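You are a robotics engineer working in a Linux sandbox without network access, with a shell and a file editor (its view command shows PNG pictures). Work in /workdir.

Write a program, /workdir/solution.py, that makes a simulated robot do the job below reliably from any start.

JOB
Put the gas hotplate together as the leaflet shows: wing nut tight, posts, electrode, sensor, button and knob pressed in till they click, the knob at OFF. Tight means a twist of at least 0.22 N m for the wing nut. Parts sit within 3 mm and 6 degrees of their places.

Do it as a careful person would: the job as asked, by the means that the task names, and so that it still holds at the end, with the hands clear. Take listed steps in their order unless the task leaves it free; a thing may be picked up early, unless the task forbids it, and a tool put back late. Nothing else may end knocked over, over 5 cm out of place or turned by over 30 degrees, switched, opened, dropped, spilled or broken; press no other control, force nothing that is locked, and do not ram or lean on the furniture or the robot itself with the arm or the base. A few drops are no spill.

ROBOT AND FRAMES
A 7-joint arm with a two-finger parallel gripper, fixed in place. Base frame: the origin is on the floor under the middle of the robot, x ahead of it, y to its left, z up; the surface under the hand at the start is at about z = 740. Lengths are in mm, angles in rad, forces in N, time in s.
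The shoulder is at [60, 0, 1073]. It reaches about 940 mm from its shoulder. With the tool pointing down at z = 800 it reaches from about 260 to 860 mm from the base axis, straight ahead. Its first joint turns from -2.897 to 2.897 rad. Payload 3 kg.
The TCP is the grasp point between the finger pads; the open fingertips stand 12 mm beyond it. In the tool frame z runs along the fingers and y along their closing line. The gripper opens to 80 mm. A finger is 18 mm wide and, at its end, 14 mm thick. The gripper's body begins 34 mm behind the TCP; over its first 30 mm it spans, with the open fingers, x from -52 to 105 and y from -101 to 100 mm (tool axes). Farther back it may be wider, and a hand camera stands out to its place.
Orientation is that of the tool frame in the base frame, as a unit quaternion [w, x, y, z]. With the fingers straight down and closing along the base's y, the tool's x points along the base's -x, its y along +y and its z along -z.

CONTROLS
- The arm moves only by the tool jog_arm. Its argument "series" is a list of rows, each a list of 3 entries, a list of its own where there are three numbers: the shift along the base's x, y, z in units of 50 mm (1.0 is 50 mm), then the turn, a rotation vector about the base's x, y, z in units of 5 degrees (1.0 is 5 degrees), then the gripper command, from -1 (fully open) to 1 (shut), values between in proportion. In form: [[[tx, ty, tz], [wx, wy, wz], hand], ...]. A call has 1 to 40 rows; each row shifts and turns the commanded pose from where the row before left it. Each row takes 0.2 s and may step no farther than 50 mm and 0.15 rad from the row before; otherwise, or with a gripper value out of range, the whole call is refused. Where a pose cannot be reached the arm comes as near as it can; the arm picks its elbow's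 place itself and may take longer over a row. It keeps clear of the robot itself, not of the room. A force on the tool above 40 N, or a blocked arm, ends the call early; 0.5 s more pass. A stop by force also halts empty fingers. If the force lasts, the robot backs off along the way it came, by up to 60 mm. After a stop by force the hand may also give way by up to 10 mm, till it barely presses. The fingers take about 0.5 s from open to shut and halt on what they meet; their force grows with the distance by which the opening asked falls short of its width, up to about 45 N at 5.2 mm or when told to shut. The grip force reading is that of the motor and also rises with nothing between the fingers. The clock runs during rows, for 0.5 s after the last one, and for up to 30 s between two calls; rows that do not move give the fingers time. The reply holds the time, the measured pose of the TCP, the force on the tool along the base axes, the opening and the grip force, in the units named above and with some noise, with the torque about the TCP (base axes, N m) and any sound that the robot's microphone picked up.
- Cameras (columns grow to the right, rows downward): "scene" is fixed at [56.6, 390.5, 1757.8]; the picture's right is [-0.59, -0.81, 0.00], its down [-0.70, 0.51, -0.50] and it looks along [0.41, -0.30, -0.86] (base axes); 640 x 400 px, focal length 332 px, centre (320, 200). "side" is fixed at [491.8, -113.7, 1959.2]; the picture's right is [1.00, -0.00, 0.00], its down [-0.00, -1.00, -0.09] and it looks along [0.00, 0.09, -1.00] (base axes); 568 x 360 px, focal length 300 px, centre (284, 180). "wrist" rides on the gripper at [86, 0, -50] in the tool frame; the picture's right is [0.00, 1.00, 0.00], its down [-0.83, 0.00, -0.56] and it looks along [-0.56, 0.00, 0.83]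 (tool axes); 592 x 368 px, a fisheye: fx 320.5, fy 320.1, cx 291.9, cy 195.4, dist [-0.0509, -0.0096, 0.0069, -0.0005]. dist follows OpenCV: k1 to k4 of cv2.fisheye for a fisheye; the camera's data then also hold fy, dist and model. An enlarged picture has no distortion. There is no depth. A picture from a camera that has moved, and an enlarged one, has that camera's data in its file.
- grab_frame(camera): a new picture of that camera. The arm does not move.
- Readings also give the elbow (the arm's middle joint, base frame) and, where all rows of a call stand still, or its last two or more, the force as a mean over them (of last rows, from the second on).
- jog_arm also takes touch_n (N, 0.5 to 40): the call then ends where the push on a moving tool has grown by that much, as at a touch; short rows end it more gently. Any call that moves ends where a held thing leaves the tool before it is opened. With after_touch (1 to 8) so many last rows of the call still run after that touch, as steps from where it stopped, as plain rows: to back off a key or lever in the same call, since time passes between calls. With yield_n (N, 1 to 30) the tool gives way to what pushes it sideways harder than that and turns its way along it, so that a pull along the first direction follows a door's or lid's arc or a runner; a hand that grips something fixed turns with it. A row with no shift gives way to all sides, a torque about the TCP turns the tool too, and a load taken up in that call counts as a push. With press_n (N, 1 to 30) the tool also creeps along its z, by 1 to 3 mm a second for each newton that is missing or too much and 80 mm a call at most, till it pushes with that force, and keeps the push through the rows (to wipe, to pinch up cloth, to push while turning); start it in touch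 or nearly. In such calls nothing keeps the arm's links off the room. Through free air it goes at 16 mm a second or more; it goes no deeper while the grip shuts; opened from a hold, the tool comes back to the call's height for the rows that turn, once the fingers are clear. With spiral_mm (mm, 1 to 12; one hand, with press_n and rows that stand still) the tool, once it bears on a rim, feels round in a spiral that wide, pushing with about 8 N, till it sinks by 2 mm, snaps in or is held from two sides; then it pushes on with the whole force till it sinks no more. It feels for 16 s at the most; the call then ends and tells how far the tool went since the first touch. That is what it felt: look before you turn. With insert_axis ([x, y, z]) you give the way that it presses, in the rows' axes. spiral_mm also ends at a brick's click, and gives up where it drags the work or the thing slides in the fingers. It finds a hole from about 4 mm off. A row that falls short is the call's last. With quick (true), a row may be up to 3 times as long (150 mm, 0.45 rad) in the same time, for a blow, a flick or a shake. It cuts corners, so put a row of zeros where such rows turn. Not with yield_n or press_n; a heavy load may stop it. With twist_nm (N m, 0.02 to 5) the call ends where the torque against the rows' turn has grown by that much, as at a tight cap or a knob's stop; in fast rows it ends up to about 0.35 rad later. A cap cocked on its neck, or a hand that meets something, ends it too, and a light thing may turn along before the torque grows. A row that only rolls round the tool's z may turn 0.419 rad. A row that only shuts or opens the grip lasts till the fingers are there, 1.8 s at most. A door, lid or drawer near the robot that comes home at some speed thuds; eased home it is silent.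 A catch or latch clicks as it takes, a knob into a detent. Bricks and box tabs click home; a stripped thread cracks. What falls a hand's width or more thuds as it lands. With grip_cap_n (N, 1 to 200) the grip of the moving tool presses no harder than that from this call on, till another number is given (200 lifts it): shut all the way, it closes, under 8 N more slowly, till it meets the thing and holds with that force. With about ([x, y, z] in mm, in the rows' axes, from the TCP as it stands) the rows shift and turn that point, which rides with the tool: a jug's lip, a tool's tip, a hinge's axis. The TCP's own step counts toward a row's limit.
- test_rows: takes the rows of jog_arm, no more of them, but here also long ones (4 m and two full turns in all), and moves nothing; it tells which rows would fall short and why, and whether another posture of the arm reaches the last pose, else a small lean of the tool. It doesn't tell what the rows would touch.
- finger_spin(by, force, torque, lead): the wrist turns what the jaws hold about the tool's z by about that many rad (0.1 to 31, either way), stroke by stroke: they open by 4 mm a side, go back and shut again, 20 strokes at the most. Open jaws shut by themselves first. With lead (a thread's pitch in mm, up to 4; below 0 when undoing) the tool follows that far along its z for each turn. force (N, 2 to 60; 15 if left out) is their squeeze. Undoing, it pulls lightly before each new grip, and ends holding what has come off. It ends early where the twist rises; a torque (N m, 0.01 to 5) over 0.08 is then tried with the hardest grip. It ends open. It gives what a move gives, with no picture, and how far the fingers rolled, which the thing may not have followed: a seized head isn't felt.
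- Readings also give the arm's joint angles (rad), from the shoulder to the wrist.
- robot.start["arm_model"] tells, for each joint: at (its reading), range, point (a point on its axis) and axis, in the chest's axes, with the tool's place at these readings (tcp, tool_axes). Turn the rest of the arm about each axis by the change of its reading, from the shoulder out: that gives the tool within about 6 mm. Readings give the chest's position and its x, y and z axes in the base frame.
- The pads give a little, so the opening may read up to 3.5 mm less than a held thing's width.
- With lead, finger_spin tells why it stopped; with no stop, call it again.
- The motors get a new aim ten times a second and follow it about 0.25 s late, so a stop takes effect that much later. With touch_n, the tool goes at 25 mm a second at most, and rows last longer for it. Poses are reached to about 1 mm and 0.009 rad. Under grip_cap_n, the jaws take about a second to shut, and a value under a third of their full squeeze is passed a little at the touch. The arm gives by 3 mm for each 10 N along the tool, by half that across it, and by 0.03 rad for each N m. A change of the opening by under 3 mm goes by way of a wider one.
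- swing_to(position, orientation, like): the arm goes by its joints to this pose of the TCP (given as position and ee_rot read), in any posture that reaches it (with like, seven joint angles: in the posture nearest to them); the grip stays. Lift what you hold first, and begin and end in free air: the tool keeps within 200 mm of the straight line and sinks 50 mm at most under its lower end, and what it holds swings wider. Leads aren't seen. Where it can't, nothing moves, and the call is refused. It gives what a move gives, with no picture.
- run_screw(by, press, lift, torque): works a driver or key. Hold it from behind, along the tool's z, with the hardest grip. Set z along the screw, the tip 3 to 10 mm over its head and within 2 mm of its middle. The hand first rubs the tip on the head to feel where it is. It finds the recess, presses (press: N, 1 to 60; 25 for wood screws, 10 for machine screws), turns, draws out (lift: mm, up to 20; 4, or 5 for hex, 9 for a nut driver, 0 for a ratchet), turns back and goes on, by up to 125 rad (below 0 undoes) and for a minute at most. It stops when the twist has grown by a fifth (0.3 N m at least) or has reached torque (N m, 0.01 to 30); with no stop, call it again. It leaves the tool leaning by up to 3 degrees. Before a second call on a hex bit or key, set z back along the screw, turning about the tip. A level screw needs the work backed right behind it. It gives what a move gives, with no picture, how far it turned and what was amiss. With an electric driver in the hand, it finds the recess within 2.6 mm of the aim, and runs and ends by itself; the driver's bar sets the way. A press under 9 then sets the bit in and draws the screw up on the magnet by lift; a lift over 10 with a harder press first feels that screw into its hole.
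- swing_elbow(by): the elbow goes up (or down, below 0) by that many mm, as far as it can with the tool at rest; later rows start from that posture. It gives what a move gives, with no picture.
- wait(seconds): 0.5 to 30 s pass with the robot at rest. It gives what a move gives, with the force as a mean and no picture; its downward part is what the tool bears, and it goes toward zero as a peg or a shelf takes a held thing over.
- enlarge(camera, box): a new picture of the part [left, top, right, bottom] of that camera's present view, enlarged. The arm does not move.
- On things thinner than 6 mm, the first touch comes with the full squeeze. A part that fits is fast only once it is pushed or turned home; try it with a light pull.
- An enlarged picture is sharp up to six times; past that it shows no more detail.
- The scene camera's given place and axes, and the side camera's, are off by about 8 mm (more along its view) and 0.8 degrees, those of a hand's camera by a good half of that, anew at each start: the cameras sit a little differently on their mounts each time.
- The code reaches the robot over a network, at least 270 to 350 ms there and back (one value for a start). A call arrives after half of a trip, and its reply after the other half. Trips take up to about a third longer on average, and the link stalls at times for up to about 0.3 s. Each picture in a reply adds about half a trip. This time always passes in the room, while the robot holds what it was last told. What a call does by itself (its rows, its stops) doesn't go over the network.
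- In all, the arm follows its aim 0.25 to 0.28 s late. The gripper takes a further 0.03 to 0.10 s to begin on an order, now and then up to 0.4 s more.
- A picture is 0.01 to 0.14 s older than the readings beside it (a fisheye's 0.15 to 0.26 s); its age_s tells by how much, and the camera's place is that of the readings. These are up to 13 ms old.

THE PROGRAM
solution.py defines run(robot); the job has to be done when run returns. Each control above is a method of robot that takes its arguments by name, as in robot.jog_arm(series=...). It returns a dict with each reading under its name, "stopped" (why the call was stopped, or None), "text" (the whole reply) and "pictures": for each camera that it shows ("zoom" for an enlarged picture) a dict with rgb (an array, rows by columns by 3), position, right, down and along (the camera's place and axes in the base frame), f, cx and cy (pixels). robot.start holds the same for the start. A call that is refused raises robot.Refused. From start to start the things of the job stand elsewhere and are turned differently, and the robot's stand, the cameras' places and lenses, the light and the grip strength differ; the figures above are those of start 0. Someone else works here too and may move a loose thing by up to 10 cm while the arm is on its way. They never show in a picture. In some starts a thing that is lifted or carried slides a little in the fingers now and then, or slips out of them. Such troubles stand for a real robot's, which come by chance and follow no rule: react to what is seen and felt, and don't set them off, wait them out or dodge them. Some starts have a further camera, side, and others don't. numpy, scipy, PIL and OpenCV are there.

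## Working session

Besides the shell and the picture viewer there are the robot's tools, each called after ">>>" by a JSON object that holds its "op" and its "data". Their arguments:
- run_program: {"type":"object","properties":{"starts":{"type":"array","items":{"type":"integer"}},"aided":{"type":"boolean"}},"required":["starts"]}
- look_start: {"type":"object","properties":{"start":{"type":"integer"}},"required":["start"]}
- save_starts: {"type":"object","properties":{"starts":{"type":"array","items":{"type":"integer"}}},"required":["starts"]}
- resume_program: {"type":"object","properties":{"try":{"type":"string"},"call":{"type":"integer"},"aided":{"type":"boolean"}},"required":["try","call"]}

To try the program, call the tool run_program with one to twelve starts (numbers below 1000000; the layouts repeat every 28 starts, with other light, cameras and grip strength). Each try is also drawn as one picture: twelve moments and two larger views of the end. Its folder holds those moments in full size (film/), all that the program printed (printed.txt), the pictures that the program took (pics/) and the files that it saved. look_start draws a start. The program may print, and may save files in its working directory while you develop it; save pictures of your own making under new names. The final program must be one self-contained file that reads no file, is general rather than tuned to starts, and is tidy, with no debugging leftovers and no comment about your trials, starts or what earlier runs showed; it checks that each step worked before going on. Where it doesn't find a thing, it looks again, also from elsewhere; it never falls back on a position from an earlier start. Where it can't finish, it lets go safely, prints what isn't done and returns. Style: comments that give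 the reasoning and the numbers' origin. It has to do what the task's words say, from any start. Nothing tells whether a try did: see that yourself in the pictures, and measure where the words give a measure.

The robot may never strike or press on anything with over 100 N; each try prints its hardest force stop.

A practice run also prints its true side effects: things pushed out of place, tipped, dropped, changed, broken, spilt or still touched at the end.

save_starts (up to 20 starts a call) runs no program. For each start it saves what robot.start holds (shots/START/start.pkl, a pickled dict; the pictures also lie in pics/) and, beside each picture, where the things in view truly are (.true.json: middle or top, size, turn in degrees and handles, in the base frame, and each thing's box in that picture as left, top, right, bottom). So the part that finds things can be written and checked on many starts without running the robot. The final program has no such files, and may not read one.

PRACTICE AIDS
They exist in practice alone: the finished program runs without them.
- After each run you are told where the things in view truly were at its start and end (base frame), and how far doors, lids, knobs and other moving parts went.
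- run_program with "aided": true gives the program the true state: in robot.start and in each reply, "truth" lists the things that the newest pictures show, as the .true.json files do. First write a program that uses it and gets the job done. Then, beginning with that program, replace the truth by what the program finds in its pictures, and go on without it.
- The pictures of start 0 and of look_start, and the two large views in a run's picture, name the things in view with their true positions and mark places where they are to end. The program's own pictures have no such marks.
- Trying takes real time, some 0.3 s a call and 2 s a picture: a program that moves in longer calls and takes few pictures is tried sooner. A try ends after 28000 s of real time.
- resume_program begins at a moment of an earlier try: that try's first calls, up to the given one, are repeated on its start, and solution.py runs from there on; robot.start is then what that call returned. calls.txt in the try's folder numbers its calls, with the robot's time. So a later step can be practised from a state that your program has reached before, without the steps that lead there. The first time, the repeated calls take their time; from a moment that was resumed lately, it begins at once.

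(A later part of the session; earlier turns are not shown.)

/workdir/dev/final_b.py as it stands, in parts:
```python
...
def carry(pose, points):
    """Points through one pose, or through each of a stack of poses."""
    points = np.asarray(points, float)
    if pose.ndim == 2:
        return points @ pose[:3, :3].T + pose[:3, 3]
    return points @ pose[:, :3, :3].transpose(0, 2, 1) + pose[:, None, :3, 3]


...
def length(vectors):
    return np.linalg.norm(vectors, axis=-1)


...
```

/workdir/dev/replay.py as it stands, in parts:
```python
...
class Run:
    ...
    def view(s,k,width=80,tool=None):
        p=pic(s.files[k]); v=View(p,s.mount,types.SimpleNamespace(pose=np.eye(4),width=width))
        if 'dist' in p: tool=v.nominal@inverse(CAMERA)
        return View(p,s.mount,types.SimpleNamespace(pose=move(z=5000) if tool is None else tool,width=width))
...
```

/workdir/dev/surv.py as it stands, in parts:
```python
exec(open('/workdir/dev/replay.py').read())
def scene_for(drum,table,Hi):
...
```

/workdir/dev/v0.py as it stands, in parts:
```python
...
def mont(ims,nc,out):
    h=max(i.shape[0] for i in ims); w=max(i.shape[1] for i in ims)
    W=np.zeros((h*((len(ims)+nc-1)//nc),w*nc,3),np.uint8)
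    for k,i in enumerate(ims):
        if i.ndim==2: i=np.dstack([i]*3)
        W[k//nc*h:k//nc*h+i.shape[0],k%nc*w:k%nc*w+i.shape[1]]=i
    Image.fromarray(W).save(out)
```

>>> {"op": "run_program", "data": {"starts": [50,51,47,42]}}

```text
start 50: the program ran to its end; ended at 1397 s after 586 calls; force stops 0; side effects: none; picture: runs/048_start50/film.png
truly, at the start (base frame, mm): gas hotplate drum middle [344.0, -401.0, 784.0], turned -135.0 degrees; burner hub middle [494.0, -251.0, 754.0], turned -95.0 degrees; burner arm middle [207.0, -231.0, 747.0], turned 32.0 degrees; burner arm middle [148.0, -530.0, 762.0], turned -135.0 degrees; burner arm middle [-12.0, -664.0, 747.0], turned -87.0 degrees; burner arm middle [88.0, -364.0, 747.0], turned -171.0 degrees; burner arm middle [19.0, -473.0, 747.0], turned 93.0 degrees; burner arm middle [340.0, -666.0, 751.0], turned 51.0 degrees; burner cover middle [567.0, 85.0, 745.0], turned 122.0 degrees; crepe plate middle [637.0, -157.0, 752.0], turned -133.0 degrees; wing nut middle [403.0, -96.0, 749.0], turned -135.0 degrees; plate post middle [139.0, -662.0, 788.0], turned -136.0 degrees; plate post middle [170.0, -694.0, 788.0], turned -136.0 degrees; plate post middle [202.0, -726.0, 788.0], turned -136.0 degrees; spark electrode middle [108.0, -630.0, 776.0], turned -136.0 degrees; flame sensor middle [76.0, -597.0, 776.0], turned -136.0 degrees
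truly, at the end (base frame, mm): gas hotplate drum middle [344.0, -401.0, 784.0], turned -135.0 degrees; burner arm middle [355.0, -367.0, 791.0], turned 105.0 degrees; burner arm middle [388.0, -489.0, 791.0], turned -75.0 degrees; burner arm middle [432.0, -445.0, 791.0], turned -15.0 degrees; burner arm middle [326.0, -472.0, 791.0], turned -135.0 degrees; burner arm middle [310.0, -412.0, 791.0], turned 165.0 degrees; burner arm middle [415.0, -384.0, 791.0], turned 45.0 degrees; burner cover middle [371.0, -428.0, 808.0], turned 47.0 degrees; crepe plate middle [371.0, -429.0, 844.0], turned -135.0 degrees; plate post middle [257.0, -458.0, 802.0], turned -106.0 degrees; plate post middle [402.0, -314.0, 802.0], turned 105.0 degrees; gas knob middle [267.0, -288.0, 811.0], turned -136.0 degrees; red spark button middle [224.0, -330.0, 809.0], turned 124.0 degrees; burner arm rest middle [194.0, -576.0, 750.0], turned 135.0 degrees
survey: done
hub: the hub was hemmed in, and has been drawn clear
hub: done
burner arm 1: done
burner arm 2: done
burner arm 3: done
burner arm 4: done
burner arm 5: done
burner arm 6: done
cover: done
wing nut: done
electrode: done
sensor: done
post: done
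post: done
post: done
button: done
knob: done
clicks: done
plate: done
clicks under the plate: done

start 51: the program ran to its end; ended at 1642 s after 704 calls; force stops 0; side effects: none; picture: runs/048_start51/film.png
truly, at the start (base frame, mm): gas hotplate drum middle [566.0, -106.0, 784.0], turned -88.0 degrees; burner hub middle [340.0, 121.0, 754.0], turned 66.0 degrees; burner arm middle [598.0, -355.0, 762.0], turned -136.0 degrees; burner arm middle [334.0, -280.0, 747.0], turned 107.0 degrees; burner arm middle [742.0, -307.0, 747.0], turned -23.0 degrees; burner arm middle [358.0, -376.0, 747.0], turned 31.0 degrees; burner arm middle [606.0, -525.0, 747.0], turned 26.0 degrees; burner arm middle [743.0, -418.0, 747.0], turned 96.0 degrees; burner cover middle [367.0, 433.0, 745.0], turned -174.0 degrees; crepe plate middle [577.0, 294.0, 752.0], turned -94.0 degrees; wing nut middle [336.0, 265.0, 749.0], turned -13.0 degrees; plate post middle [587.0, -444.0, 788.0], turned -90.0 degrees; plate post middle [632.0, -443.0, 788.0], turned -90.0 degrees; plate post middle [677.0, -443.0, 788.0], turned -90.0 degrees; spark electrode middle [542.0, -444.0, 776.0], turned -90.0 degrees; flame sensor middle [497.0, -444.0, 776.0], turned -90.0 degrees
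truly, at the end (base frame, mm): gas hotplate drum middle [566.0, -106.0, 784.0], turned -88.0 degrees; burner hub middle [604.0, -104.0, 776.0], turned -89.0 degrees; burner arm middle [551.0, -137.0, 791.0], turned -148.0 degrees; burner arm middle [660.0, -134.0, 791.0], turned -28.0 degrees; burner arm middle [548.0, -74.0, 791.0], turned 152.0 degrees; burner arm middle [606.0, -167.0, 791.0], turned -88.0 degrees; burner arm middle [658.0, -71.0, 791.0], turned 32.0 degrees; burner arm middle [602.0, -41.0, 791.0], turned 92.0 degrees; burner cover middle [604.0, -105.0, 808.0], turned 126.0 degrees; crepe plate middle [605.0, -106.0, 844.0], turned -89.0 degrees; plate post middle [722.0, -101.0, 802.0], turned 59.0 degrees; plate post middle [548.0, -208.0, 802.0], turned -75.0 degrees; plate post middle [542.0, -4.0, 802.0], turned 134.0 degrees; gas knob middle [431.0, -84.0, 811.0], turned -89.0 degrees; red spark button middle [432.0, -144.0, 809.0], turned 134.0 degrees; burner arm rest middle [545.0, -320.0, 750.0], turned -180.0 degrees
survey: done
hub: the part slipped out of the fingers
hub: done
burner arm 1: done
burner arm 2: done
burner arm 3: done
burner arm 4: done
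burner arm 5: done
burner arm 6: the burner arm has been moved
burner arm 6: the part slipped out of the fingers
burner arm 6: done
cover: done
wing nut: done
electrode: the electrode has been moved
electrode: done
sensor: done
post: done
post: the post has been moved
post: done
post: done
button: done
knob: done
clicks: done
plate: done
clicks under the plate: done

start 47: the program ran to its end; ended at 1585 s after 671 calls; force stops 0; side effects: none; picture: runs/048_start47/film.png
truly, at the start (base frame, mm): gas hotplate drum middle [627.0, -90.0, 784.0], turned -90.0 degrees; burner hub middle [449.0, 148.0, 754.0], turned 55.0 degrees; burner arm middle [456.0, -340.0, 747.0], turned 124.0 degrees; burner arm middle [547.0, -342.0, 762.0], turned 82.0 degrees; burner arm middle [748.0, -286.0, 755.0], turned -179.0 degrees; burner arm middle [847.0, -368.0, 747.0], turned -87.0 degrees; burner arm middle [860.0, -257.0, 747.0], turned -68.0 degrees; burner arm middle [665.0, -496.0, 747.0], turned 166.0 degrees; burner cover middle [449.0, 498.0, 745.0], turned 44.0 degrees; crepe plate middle [714.0, 371.0, 752.0], turned -91.0 degrees; wing nut middle [465.0, 251.0, 749.0], turned 24.0 degrees; plate post middle [670.0, -436.0, 788.0], turned -89.0 degrees; plate post middle [715.0, -435.0, 788.0], turned -89.0 degrees; plate post middle [760.0, -434.0, 788.0], turned -89.0 degrees; spark electrode middle [625.0, -436.0, 776.0], turned -89.0 degrees; flame sensor middle [580.0, -437.0, 776.0], turned -89.0 degrees
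truly, at the end (base frame, mm): gas hotplate drum middle [626.0, -90.0, 784.0], turned -90.0 degrees; burner hub middle [665.0, -90.0, 776.0], turned 30.0 degrees; burner arm middle [610.0, -58.0, 791.0], turned 150.0 degrees; burner arm middle [665.0, -27.0, 791.0], turned 90.0 degrees; burner arm middle [610.0, -121.0, 791.0], turned -151.0 degrees; burner arm middle [720.0, -58.0, 791.0], turned 30.0 degrees; burner arm middle [719.0, -121.0, 791.0], turned -30.0 degrees; burner arm middle [665.0, -153.0, 791.0], turned -91.0 degrees; burner cover middle [665.0, -90.0, 808.0], turned -16.0 degrees; crepe plate middle [666.0, -90.0, 844.0], turned -90.0 degrees; wing nut middle [665.0, -90.0, 823.0], turned -70.0 degrees; plate post middle [783.0, -90.0, 802.0], turned -104.0 degrees; plate post middle [606.0, -192.0, 802.0], turned -44.0 degrees; plate post middle [606.0, 12.0, 802.0], turned -90.0 degrees; gas knob middle [492.0, -65.0, 811.0], turned -91.0 degrees; red spark button middle [492.0, -125.0, 808.0], turned -7.0 degrees
survey: done
hub: done
burner arm 1: done
burner arm 2: done
burner arm 3: done
burner arm 4: done
burner arm 5: done
burner arm 6: done
cover: done
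wing nut: done
electrode: the electrode has been moved
electrode: done
sensor: done
post: done
post: done
post: done
button: done
knob: done
clicks: done
plate: done
clicks under the plate: done

start 42: the program ran to its end; ended at 1608 s after 690 calls; force stops 0; side effects: none; picture: runs/048_start42/film.png
truly, at the start (base frame, mm): gas hotplate drum middle [471.0, 344.0, 784.0], turned -45.0 degrees; burner hub middle [181.0, 385.0, 754.0], turned 172.0 degrees; burner arm middle [364.0, 150.0, 747.0], turned 135.0 degrees; burner arm middle [668.0, 188.0, 755.0], turned 43.0 degrees; burner arm middle [766.0, 363.0, 747.0], turned -57.0 degrees; burner arm middle [640.0, 486.0, 747.0], turned 112.0 degrees; burner arm middle [580.0, -13.0, 747.0], turned 179.0 degrees; burner arm middle [720.0, 316.0, 757.0], turned 87.0 degrees; burner cover middle [105.0, 533.0, 745.0], turned -74.0 degrees; crepe plate middle [229.0, 654.0, 752.0], turned -52.0 degrees; wing nut middle [80.0, 430.0, 749.0], turned -81.0 degrees; plate post middle [773.0, 107.0, 788.0], turned -61.0 degrees; plate post middle [812.0, 129.0, 788.0], turned -61.0 degrees; plate post middle [852.0, 150.0, 788.0], turned -61.0 degrees; spark electrode middle [733.0, 86.0, 776.0], turned -61.0 degrees; flame sensor middle [694.0, 64.0, 776.0], turned -61.0 degrees
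truly, at the end (base frame, mm): gas hotplate drum middle [471.0, 344.0, 784.0], turned -45.0 degrees; burner hub middle [499.0, 372.0, 776.0], turned 135.0 degrees; burner arm middle [559.0, 388.0, 791.0], turned 15.0 degrees; burner arm middle [454.0, 416.0, 791.0], turned 135.0 degrees; burner arm middle [515.0, 432.0, 791.0], turned 74.0 degrees; burner arm middle [483.0, 310.0, 791.0], turned -105.0 degrees; burner arm middle [543.0, 326.0, 791.0], turned -45.0 degrees; burner arm middle [437.0, 355.0, 791.0], turned -165.0 degrees; burner cover middle [499.0, 371.0, 808.0], turned -119.0 degrees; crepe plate middle [500.0, 372.0, 844.0], turned -45.0 degrees; wing nut middle [499.0, 371.0, 823.0], turned 156.0 degrees; plate post middle [582.0, 455.0, 802.0], turned 88.0 degrees; plate post middle [529.0, 257.0, 802.0], turned -31.0 degrees; plate post middle [385.0, 402.0, 802.0], turned -76.0 degrees; spark electrode middle [448.0, 320.0, 796.0], turned 61.0 degrees; flame sensor middle [568.0, 353.0, 796.0], turned -5.0 degrees
survey: done
hub: done
burner arm 1: done
burner arm 2: done
burner arm 3: the part slipped out of the fingers
burner arm 3: done
burner arm 4: done
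burner arm 5: done
burner arm 6: the part slipped out of the fingers
burner arm 6: the part slipped out of the fingers
burner arm 6: done
cover: done
wing nut: done
electrode: done
sensor: done
post: done
post: done
post: done
button: done
knob: done
clicks: done
plate: done
clicks under the plate: done
```

```bash
cd /workdir; cat > dev/ends.py <<'E'
exec(open('/workdir/dev/replay.py').read())
top,bot=[],[]
for d in sys.argv[1:]:
    R=Run(d); ks=sorted(R.files)[-14:]; V=[R.view(k) for k in ks]
    def at(v,p,dist): 
        return abs(length(v.pose[:3,3]-carry(R.drum,p))-dist)<14 and length(np.cross(v.pose[:3,2],carry(R.drum,p)-v.pose[:3,3]))<14
    a=[v for v in V if at(v,(-25,0,100),250)][-1]; b=[v for v in V if at(v,(-30,0,140),300)][-1]
    for L,v in ((top,a),(bot,b)):
        im=cv2.resize(v.rgb,(440,440),interpolation=cv2.INTER_AREA); cv2.putText(im,d.split('start')[1],(5,22),0,.8,(255,255,0),2); L.append(im)
mont(top+bot,len(top))
E
python3 dev/ends.py runs/048_start*
```

```text
(no output)
```

View /tmp/a.png

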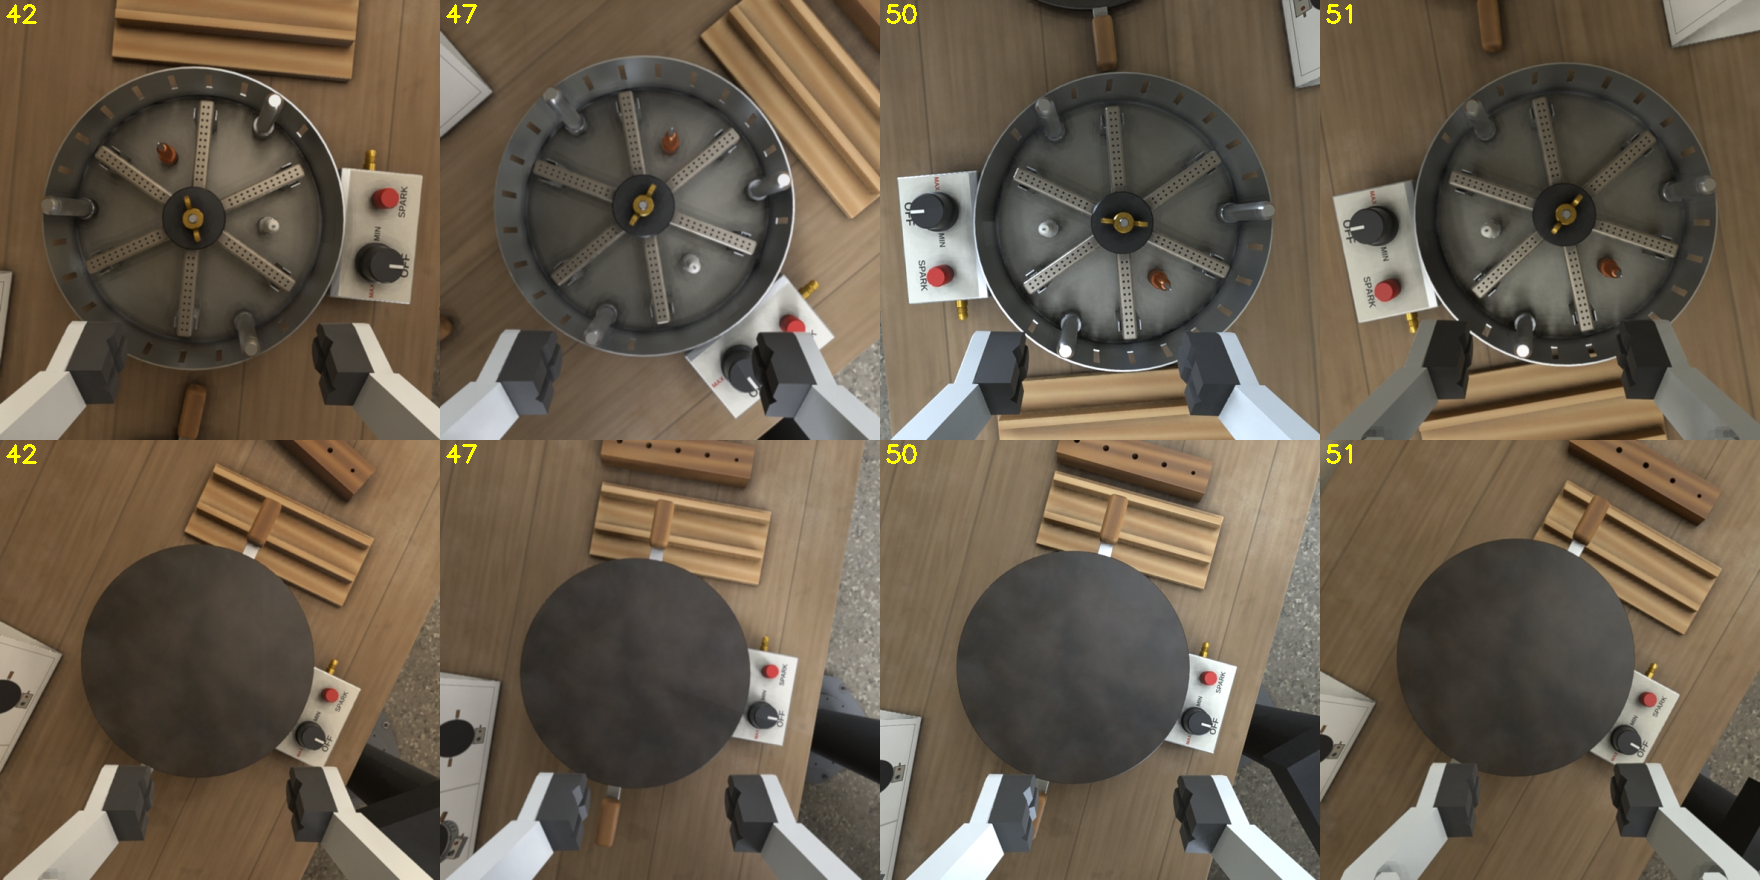

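>>> {"op": "run_program", "data": {"starts": [43,281,562,844,1126,1407,1689,1971]}}

```text
start 43: the program ran to its end; ended at 1678 s after 706 calls; force stops 0; side effects: none; picture: runs/049_start43/film.png
truly, at the start (base frame, mm): gas hotplate drum middle [591.0, -56.0, 784.0], turned -90.0 degrees; burner hub middle [404.0, 171.0, 754.0], turned -105.0 degrees; burner arm middle [556.0, -450.0, 747.0], turned -24.0 degrees; burner arm middle [533.0, -266.0, 762.0], turned -90.0 degrees; burner arm middle [806.0, -250.0, 747.0], turned -9.0 degrees; burner arm middle [424.0, -418.0, 747.0], turned -169.0 degrees; burner arm middle [630.0, -280.0, 755.0], turned -163.0 degrees; burner arm middle [671.0, -229.0, 755.0], turned 7.0 degrees; burner cover middle [483.0, 492.0, 745.0], turned -78.0 degrees; crepe plate middle [606.0, 369.0, 752.0], turned -100.0 degrees; wing nut middle [381.0, 263.0, 749.0], turned -106.0 degrees; plate post middle [636.0, -386.0, 788.0], turned -95.0 degrees; plate post middle [681.0, -390.0, 788.0], turned -95.0 degrees; plate post middle [726.0, -394.0, 788.0], turned -95.0 degrees; spark electrode middle [591.0, -382.0, 776.0], turned -95.0 degrees; flame sensor middle [547.0, -379.0, 776.0], turned -95.0 degrees
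truly, at the end (base frame, mm): gas hotplate drum middle [592.0, -55.0, 784.0], turned -88.0 degrees; burner hub middle [630.0, -54.0, 776.0], turned -148.0 degrees; burner arm middle [628.0, 9.0, 791.0], turned 91.0 degrees; burner arm middle [686.0, -83.0, 791.0], turned -29.0 degrees; burner arm middle [684.0, -20.0, 791.0], turned 32.0 degrees; burner arm middle [631.0, -117.0, 791.0], turned -88.0 degrees; burner arm middle [576.0, -87.0, 791.0], turned -148.0 degrees; burner arm middle [574.0, -23.0, 791.0], turned 151.0 degrees; burner cover middle [630.0, -54.0, 808.0], turned -136.0 degrees; crepe plate middle [631.0, -54.0, 844.0], turned -89.0 degrees; wing nut middle [630.0, -54.0, 823.0], turned -43.0 degrees; plate post middle [748.0, -50.0, 802.0], turned 40.0 degrees; plate post middle [574.0, -157.0, 802.0], turned -127.0 degrees; plate post middle [568.0, 47.0, 802.0], turned 133.0 degrees; gas knob middle [457.0, -34.0, 811.0], turned -89.0 degrees; red spark button middle [458.0, -94.0, 809.0], turned 74.0 degrees
survey: done
hub: done
burner arm 1: done
burner arm 2: done
burner arm 3: done
burner arm 4: done
burner arm 5: done
burner arm 6: done
cover: done
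wing nut: done
electrode: the electrode has been moved
electrode: done
sensor: done
post: done
post: done
post: the part slipped out of the fingers
post: done
button: done
knob: done
clicks: done
plate: done
clicks under the plate: done

start 281: the program ran to its end; ended at 1197 s after 521 calls; force stops 0; side effects: none; picture: runs/049_start281/film.png
truly, at the start (base frame, mm): gas hotplate drum middle [485.0, -259.0, 784.0], turned -135.0 degrees; burner hub middle [518.0, 68.0, 754.0], turned 142.0 degrees; burner arm middle [276.0, -347.0, 759.0], turned 35.0 degrees; burner arm middle [294.0, -445.0, 762.0], turned -96.0 degrees; burner arm middle [388.0, -663.0, 747.0], turned -11.0 degrees; burner arm middle [497.0, -542.0, 747.0], turned 78.0 degrees; burner arm middle [371.0, -493.0, 762.0], turned -136.0 degrees; burner arm middle [402.0, -524.0, 762.0], turned -136.0 degrees; burner cover middle [775.0, 264.0, 745.0], turned -136.0 degrees; crepe plate middle [795.0, -31.0, 752.0], turned -142.0 degrees; wing nut middle [617.0, 115.0, 749.0], turned -153.0 degrees; plate post middle [201.0, -539.0, 788.0], turned -153.0 degrees; plate post middle [221.0, -579.0, 788.0], turned -153.0 degrees; plate post middle [242.0, -619.0, 788.0], turned -153.0 degrees; spark electrode middle [180.0, -499.0, 776.0], turned -153.0 degrees; flame sensor middle [159.0, -459.0, 776.0], turned -153.0 degrees
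truly, at the end (base frame, mm): gas hotplate drum middle [485.0, -259.0, 784.0], turned -135.0 degrees; burner hub middle [513.0, -286.0, 776.0], turned 105.0 degrees; burner arm middle [558.0, -242.0, 791.0], turned 45.0 degrees; burner arm middle [529.0, -347.0, 791.0], turned -75.0 degrees; burner arm middle [497.0, -225.0, 791.0], turned 105.0 degrees; burner arm middle [574.0, -303.0, 791.0], turned -15.0 degrees; burner arm middle [469.0, -331.0, 791.0], turned -135.0 degrees; burner arm middle [452.0, -270.0, 791.0], turned 165.0 degrees; burner cover middle [513.0, -286.0, 808.0], turned 165.0 degrees; crepe plate middle [513.0, -287.0, 844.0], turned -135.0 degrees; plate post middle [596.0, -370.0, 802.0], turned -3.0 degrees; plate post middle [399.0, -317.0, 802.0], turned -168.0 degrees; plate post middle [543.0, -172.0, 802.0], turned 87.0 degrees; gas knob middle [408.0, -146.0, 811.0], turned -132.0 degrees; red spark button middle [366.0, -189.0, 808.0], turned 141.0 degrees; burner arm rest middle [326.0, -445.0, 750.0], turned 134.0 degrees
survey: done
hub: the hub has been moved
hub: done
burner arm 1: done
burner arm 2: done
burner arm 3: done
burner arm 4: done
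burner arm 5: done
burner arm 6: done
cover: done
wing nut: done
electrode: done
sensor: done
post: done
post: done
post: done
button: done
knob: done
clicks: done
plate: done
clicks under the plate: done

start 562: the program ran to its end; ended at 1369 s after 572 calls; force stops 0; side effects: none; picture: runs/049_start562/film.png
truly, at the start (base frame, mm): gas hotplate drum middle [450.0, -365.0, 784.0], turned -135.0 degrees; burner hub middle [479.0, -104.0, 754.0], turned -101.0 degrees; burner arm middle [116.0, -463.0, 747.0], turned -39.0 degrees; burner arm middle [418.0, -683.0, 747.0], turned -152.0 degrees; burner arm middle [207.0, -367.0, 747.0], turned -76.0 degrees; burner arm middle [251.0, -543.0, 762.0], turned -71.0 degrees; burner arm middle [297.0, -476.0, 752.0], turned 108.0 degrees; burner arm middle [368.0, -650.0, 762.0], turned 54.0 degrees; burner cover middle [725.0, 151.0, 745.0], turned -37.0 degrees; crepe plate middle [752.0, -141.0, 752.0], turned -137.0 degrees; wing nut middle [592.0, -45.0, 749.0], turned -102.0 degrees; plate post middle [208.0, -654.0, 788.0], turned -148.0 degrees; plate post middle [232.0, -692.0, 788.0], turned -148.0 degrees; plate post middle [256.0, -730.0, 788.0], turned -148.0 degrees; spark electrode middle [184.0, -616.0, 776.0], turned -148.0 degrees; flame sensor middle [160.0, -578.0, 776.0], turned -148.0 degrees
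truly, at the end (base frame, mm): gas hotplate drum middle [450.0, -365.0, 784.0], turned -133.0 degrees; burner hub middle [478.0, -391.0, 776.0], turned -133.0 degrees; burner arm middle [540.0, -406.0, 791.0], turned -13.0 degrees; burner arm middle [521.0, -345.0, 791.0], turned 46.0 degrees; burner arm middle [416.0, -376.0, 791.0], turned 166.0 degrees; burner arm middle [496.0, -452.0, 791.0], turned -74.0 degrees; burner arm middle [435.0, -438.0, 791.0], turned -134.0 degrees; burner arm middle [460.0, -331.0, 791.0], turned 106.0 degrees; burner cover middle [478.0, -391.0, 808.0], turned -95.0 degrees; crepe plate middle [478.0, -391.0, 844.0], turned -133.0 degrees; plate post middle [564.0, -472.0, 802.0], turned -13.0 degrees; plate post middle [365.0, -425.0, 802.0], turned -133.0 degrees; plate post middle [506.0, -276.0, 802.0], turned 92.0 degrees; gas knob middle [370.0, -254.0, 811.0], turned -134.0 degrees; red spark button middle [329.0, -298.0, 808.0], turned -127.0 degrees; hotplate leaflet middle [878.0, -414.0, 873.0], turned -140.0 degrees
survey: done
hub: done
burner arm 1: the burner arm has been moved
burner arm 1: done
burner arm 2: done
burner arm 3: done
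burner arm 4: done
burner arm 5: the part slipped out of the fingers
burner arm 5: done
burner arm 6: done
cover: done
wing nut: done
electrode: done
sensor: done
post: done
post: done
post: done
button: done
knob: done
clicks: done
plate: done
clicks under the plate: done

start 844: the program ran to its end; ended at 1777 s after 751 calls; force stops 0; side effects: none; picture: runs/049_start844/film.png
truly, at the start (base frame, mm): gas hotplate drum middle [576.0, -90.0, 784.0], turned -90.0 degrees; burner hub middle [412.0, 164.0, 754.0], turned -174.0 degrees; burner arm middle [423.0, -424.0, 747.0], turned 32.0 degrees; burner arm middle [533.0, -308.0, 762.0], turned -89.0 degrees; burner arm middle [562.0, -532.0, 747.0], turned -88.0 degrees; burner arm middle [420.0, -296.0, 747.0], turned -140.0 degrees; burner arm middle [795.0, -297.0, 747.0], turned -65.0 degrees; burner arm middle [725.0, -529.0, 747.0], turned -83.0 degrees; burner cover middle [411.0, 435.0, 745.0], turned -72.0 degrees; crepe plate middle [621.0, 354.0, 752.0], turned -94.0 degrees; wing nut middle [346.0, 199.0, 749.0], turned -104.0 degrees; plate post middle [623.0, -437.0, 788.0], turned -91.0 degrees; plate post middle [668.0, -438.0, 788.0], turned -91.0 degrees; plate post middle [713.0, -438.0, 788.0], turned -91.0 degrees; spark electrode middle [578.0, -437.0, 776.0], turned -91.0 degrees; flame sensor middle [533.0, -436.0, 776.0], turned -91.0 degrees
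truly, at the end (base frame, mm): gas hotplate drum middle [576.0, -90.0, 784.0], turned -90.0 degrees; burner hub middle [615.0, -90.0, 776.0], turned 149.0 degrees; burner arm middle [670.0, -121.0, 791.0], turned -30.0 degrees; burner arm middle [669.0, -58.0, 791.0], turned 30.0 degrees; burner arm middle [560.0, -121.0, 791.0], turned -149.0 degrees; burner arm middle [615.0, -153.0, 791.0], turned -89.0 degrees; burner arm middle [615.0, -27.0, 791.0], turned 90.0 degrees; burner arm middle [560.0, -57.0, 791.0], turned 150.0 degrees; burner cover middle [615.0, -89.0, 808.0], turned -132.0 degrees; crepe plate middle [615.0, -90.0, 844.0], turned -90.0 degrees; wing nut middle [615.0, -90.0, 823.0], turned 138.0 degrees; plate post middle [733.0, -90.0, 802.0], turned -91.0 degrees; plate post middle [556.0, -192.0, 802.0], turned -76.0 degrees; plate post middle [556.0, 12.0, 802.0], turned 107.0 degrees; spark electrode middle [543.0, -90.0, 796.0], turned -150.0 degrees; flame sensor middle [651.0, -152.0, 796.0], turned -26.0 degrees
survey: done
hub: done
burner arm 1: done
burner arm 2: done
burner arm 3: done
burner arm 4: the part slipped out of the fingers
burner arm 4: done
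burner arm 5: the part slipped out of the fingers
burner arm 5: the part slipped out of the fingers
burner arm 5: the fingers missed the burner arm
burner arm 5: done
burner arm 6: done
cover: done
wing nut: done
electrode: done
sensor: done
post: done
post: done
post: done
button: done
knob: done
clicks: done
plate: done
clicks under the plate: done

start 1126: the program ran to its end; ended at 1399 s after 594 calls; force stops 0; side effects: none; picture: runs/049_start1126/film.png
truly, at the start (base frame, mm): gas hotplate drum middle [556.0, 1.0, 784.0], turned -92.0 degrees; burner hub middle [401.0, 198.0, 754.0], turned 108.0 degrees; burner arm middle [792.0, -93.0, 747.0], turned 68.0 degrees; burner arm middle [394.0, -237.0, 747.0], turned 9.0 degrees; burner arm middle [509.0, -411.0, 747.0], turned -172.0 degrees; burner arm middle [787.0, -365.0, 747.0], turned 101.0 degrees; burner arm middle [646.0, -258.0, 762.0], turned -160.0 degrees; burner arm middle [788.0, -211.0, 747.0], turned 172.0 degrees; burner cover middle [441.0, 551.0, 745.0], turned -90.0 degrees; crepe plate middle [637.0, 415.0, 752.0], turned -95.0 degrees; wing nut middle [441.0, 286.0, 749.0], turned 76.0 degrees; plate post middle [596.0, -331.0, 788.0], turned -91.0 degrees; plate post middle [641.0, -331.0, 788.0], turned -91.0 degrees; plate post middle [686.0, -331.0, 788.0], turned -91.0 degrees; spark electrode middle [551.0, -330.0, 776.0], turned -91.0 degrees; flame sensor middle [506.0, -330.0, 776.0], turned -91.0 degrees
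truly, at the end (base frame, mm): gas hotplate drum middle [556.0, 1.0, 784.0], turned -92.0 degrees; burner hub middle [594.0, 0.0, 776.0], turned 88.0 degrees; burner arm middle [650.0, 30.0, 791.0], turned 28.0 degrees; burner arm middle [648.0, -34.0, 791.0], turned -32.0 degrees; burner arm middle [591.0, -64.0, 791.0], turned -92.0 degrees; burner arm middle [597.0, 62.0, 791.0], turned 88.0 degrees; burner arm middle [538.0, -30.0, 791.0], turned -152.0 degrees; burner arm middle [541.0, 34.0, 791.0], turned 148.0 degrees; burner cover middle [594.0, 0.0, 808.0], turned -151.0 degrees; crepe plate middle [594.0, 1.0, 844.0], turned -92.0 degrees; wing nut middle [594.0, 0.0, 823.0], turned 7.0 degrees; plate post middle [712.0, -5.0, 802.0], turned 45.0 degrees; plate post middle [531.0, -100.0, 802.0], turned -75.0 degrees; plate post middle [539.0, 104.0, 802.0], turned -30.0 degrees; spark electrode middle [522.0, 3.0, 796.0], turned -166.0 degrees; gas knob middle [422.0, 32.0, 811.0], turned -93.0 degrees
survey: done
hub: done
burner arm 1: done
burner arm 2: done
burner arm 3: done
burner arm 4: done
burner arm 5: done
burner arm 6: done
cover: done
wing nut: done
electrode: the electrode has been moved
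electrode: done
sensor: done
post: done
post: done
post: done
button: done
knob: done
clicks: done
plate: done
clicks under the plate: done

start 1407: the program ran to its end; ended at 1504 s after 629 calls; force stops 1, the hardest at 40 N; side effects: none; picture: runs/049_start1407/film.png
truly, at the start (base frame, mm): gas hotplate drum middle [542.0, 344.0, 784.0], turned -45.0 degrees; burner hub middle [248.0, 369.0, 754.0], turned 101.0 degrees; burner arm middle [634.0, 38.0, 747.0], turned 163.0 degrees; burner arm middle [555.0, 79.0, 747.0], turned 31.0 degrees; burner arm middle [701.0, -21.0, 747.0], turned 55.0 degrees; burner arm middle [771.0, 413.0, 747.0], turned -88.0 degrees; burner arm middle [734.0, 328.0, 747.0], turned 29.0 degrees; burner arm middle [775.0, 195.0, 762.0], turned 31.0 degrees; burner cover middle [53.0, 578.0, 745.0], turned -92.0 degrees; crepe plate middle [262.0, 676.0, 752.0], turned 131.0 degrees; wing nut middle [204.0, 460.0, 749.0], turned 104.0 degrees; plate post middle [836.0, 111.0, 788.0], turned -60.0 degrees; plate post middle [875.0, 133.0, 788.0], turned -60.0 degrees; plate post middle [914.0, 155.0, 788.0], turned -60.0 degrees; spark electrode middle [797.0, 89.0, 776.0], turned -60.0 degrees; flame sensor middle [757.0, 67.0, 776.0], turned -60.0 degrees
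truly, at the end (base frame, mm): gas hotplate drum middle [542.0, 344.0, 784.0], turned -45.0 degrees; burner hub middle [570.0, 371.0, 776.0], turned 75.0 degrees; burner arm middle [553.0, 311.0, 791.0], turned -105.0 degrees; burner arm middle [586.0, 432.0, 791.0], turned 75.0 degrees; burner arm middle [508.0, 355.0, 791.0], turned -165.0 degrees; burner arm middle [615.0, 326.0, 791.0], turned -45.0 degrees; burner arm middle [525.0, 416.0, 791.0], turned 135.0 degrees; burner cover middle [570.0, 372.0, 808.0], turned -152.0 degrees; crepe plate middle [570.0, 372.0, 844.0], turned 135.0 degrees; wing nut middle [569.0, 371.0, 823.0], turned -31.0 degrees; plate post middle [653.0, 455.0, 802.0], turned 14.0 degrees; plate post middle [600.0, 257.0, 802.0], turned -106.0 degrees; plate post middle [455.0, 402.0, 802.0], turned -90.0 degrees; gas knob middle [429.0, 267.0, 811.0], turned -45.0 degrees; red spark button middle [472.0, 224.0, 809.0], turned 49.0 degrees; burner arm rest middle [718.0, 194.0, 750.0], turned -135.0 degrees
survey: done
hub: done
burner arm 1: done
burner arm 2: done
burner arm 3: done
burner arm 4: done
burner arm 5: done
burner arm 6: done
cover: done
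wing nut: done
electrode: done
sensor: done
post: done
post: done
post: done
button: done
knob: done
clicks: done
plate: done
clicks under the plate: done

start 1689: the program ran to its end; ended at 1700 s after 720 calls; force stops 0; side effects: none; picture: runs/049_start1689/film.png
truly, at the start (base frame, mm): gas hotplate drum middle [692.0, -2.0, 784.0], turned -89.0 degrees; burner hub middle [471.0, 268.0, 754.0], turned -94.0 degrees; burner arm middle [631.0, -233.0, 755.0], turned 6.0 degrees; burner arm middle [826.0, -423.0, 747.0], turned -82.0 degrees; burner arm middle [502.0, -286.0, 747.0], turned 43.0 degrees; burner arm middle [474.0, -3.0, 747.0], turned 68.0 degrees; burner arm middle [791.0, -188.0, 751.0], turned 163.0 degrees; burner arm middle [901.0, -272.0, 747.0], turned -34.0 degrees; burner cover middle [532.0, 617.0, 745.0], turned -116.0 degrees; crepe plate middle [733.0, 396.0, 752.0], turned 88.0 degrees; wing nut middle [551.0, 219.0, 749.0], turned -95.0 degrees; plate post middle [710.0, -335.0, 788.0], turned -90.0 degrees; plate post middle [755.0, -335.0, 788.0], turned -90.0 degrees; plate post middle [800.0, -335.0, 788.0], turned -90.0 degrees; spark electrode middle [665.0, -335.0, 776.0], turned -90.0 degrees; flame sensor middle [620.0, -335.0, 776.0], turned -90.0 degrees
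truly, at the end (base frame, mm): gas hotplate drum middle [692.0, -2.0, 784.0], turned -89.0 degrees; burner hub middle [730.0, -1.0, 776.0], turned -149.0 degrees; burner arm middle [729.0, 62.0, 791.0], turned 91.0 degrees; burner arm middle [731.0, -63.0, 791.0], turned -88.0 degrees; burner arm middle [784.0, 32.0, 791.0], turned 31.0 degrees; burner arm middle [786.0, -31.0, 791.0], turned -28.0 degrees; burner arm middle [676.0, -33.0, 791.0], turned -148.0 degrees; burner arm middle [675.0, 30.0, 791.0], turned 152.0 degrees; burner cover middle [731.0, -1.0, 808.0], turned 127.0 degrees; crepe plate middle [730.0, -2.0, 844.0], turned 91.0 degrees; wing nut middle [730.0, -1.0, 823.0], turned 163.0 degrees; plate post middle [848.0, 2.0, 802.0], turned 45.0 degrees; plate post middle [674.0, -104.0, 802.0], turned -120.0 degrees; plate post middle [669.0, 100.0, 802.0], turned 60.0 degrees; spark electrode middle [658.0, -3.0, 796.0], turned -165.0 degrees; flame sensor middle [768.0, -62.0, 796.0], turned -45.0 degrees
survey: done
hub: done
burner arm 1: done
burner arm 2: done
burner arm 3: done
burner arm 4: done
burner arm 5: done
burner arm 6: done
cover: done
wing nut: done
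electrode: the electrode has been moved
electrode: done
sensor: done
post: done
post: done
post: done
button: done
knob: done
clicks: done
plate: done
clicks under the plate: done

start 1971: the program ran to its end; ended at 1495 s after 596 calls; force stops 0; side effects: none; picture: runs/049_start1971/film.png
truly, at the start (base frame, mm): gas hotplate drum middle [379.0, -436.0, 784.0], turned -135.0 degrees; burner hub middle [488.0, -264.0, 754.0], turned -146.0 degrees; burner arm middle [118.0, -456.0, 747.0], turned 28.0 degrees; burner arm middle [34.0, -565.0, 747.0], turned 95.0 degrees; burner arm middle [140.0, -831.0, 747.0], turned -131.0 degrees; burner arm middle [164.0, -533.0, 757.0], turned -15.0 degrees; burner arm middle [328.0, -807.0, 747.0], turned -116.0 degrees; burner arm middle [396.0, -718.0, 747.0], turned 39.0 degrees; burner cover middle [436.0, -90.0, 745.0], turned -142.0 degrees; crepe plate middle [680.0, -165.0, 752.0], turned -136.0 degrees; wing nut middle [492.0, -46.0, 749.0], turned -130.0 degrees; plate post middle [159.0, -704.0, 788.0], turned -141.0 degrees; plate post middle [188.0, -739.0, 788.0], turned -141.0 degrees; plate post middle [216.0, -774.0, 788.0], turned -141.0 degrees; spark electrode middle [131.0, -670.0, 776.0], turned -141.0 degrees; flame sensor middle [102.0, -635.0, 776.0], turned -141.0 degrees
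truly, at the end (base frame, mm): gas hotplate drum middle [380.0, -436.0, 784.0], turned -135.0 degrees; burner hub middle [407.0, -462.0, 776.0], turned 165.0 degrees; burner arm middle [423.0, -524.0, 791.0], turned -75.0 degrees; burner arm middle [362.0, -507.0, 791.0], turned -134.0 degrees; burner arm middle [391.0, -401.0, 791.0], turned 105.0 degrees; burner arm middle [452.0, -418.0, 791.0], turned 44.0 degrees; burner arm middle [467.0, -479.0, 791.0], turned -15.0 degrees; burner arm middle [345.0, -446.0, 791.0], turned 166.0 degrees; burner cover middle [407.0, -462.0, 808.0], turned -172.0 degrees; crepe plate middle [406.0, -464.0, 844.0], turned -135.0 degrees; wing nut middle [407.0, -463.0, 823.0], turned 92.0 degrees; plate post middle [491.0, -546.0, 802.0], turned -7.0 degrees; plate post middle [293.0, -494.0, 802.0], turned 174.0 degrees; plate post middle [437.0, -349.0, 802.0], turned 54.0 degrees; spark electrode middle [356.0, -412.0, 796.0], turned 159.0 degrees; flame sensor middle [388.0, -532.0, 796.0], turned -66.0 degrees
survey: done
hub: the fingers missed the hub
hub: done
burner arm 1: done
burner arm 2: done
burner arm 3: done
burner arm 4: done
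burner arm 5: done
burner arm 6: done
cover: done
wing nut: done
electrode: done
sensor: done
post: done
post: done
post: done
button: done
knob: done
clicks: done
plate: done
clicks under the plate: done
```

```bash
cd /workdir; python3 dev/ends.py runs/049_start{43,281,562,844}; cp /tmp/a.png /tmp/b.png; python3 dev/ends.py runs/049_start{1126,1407,1689,1971}
```

```text
(no output)
```

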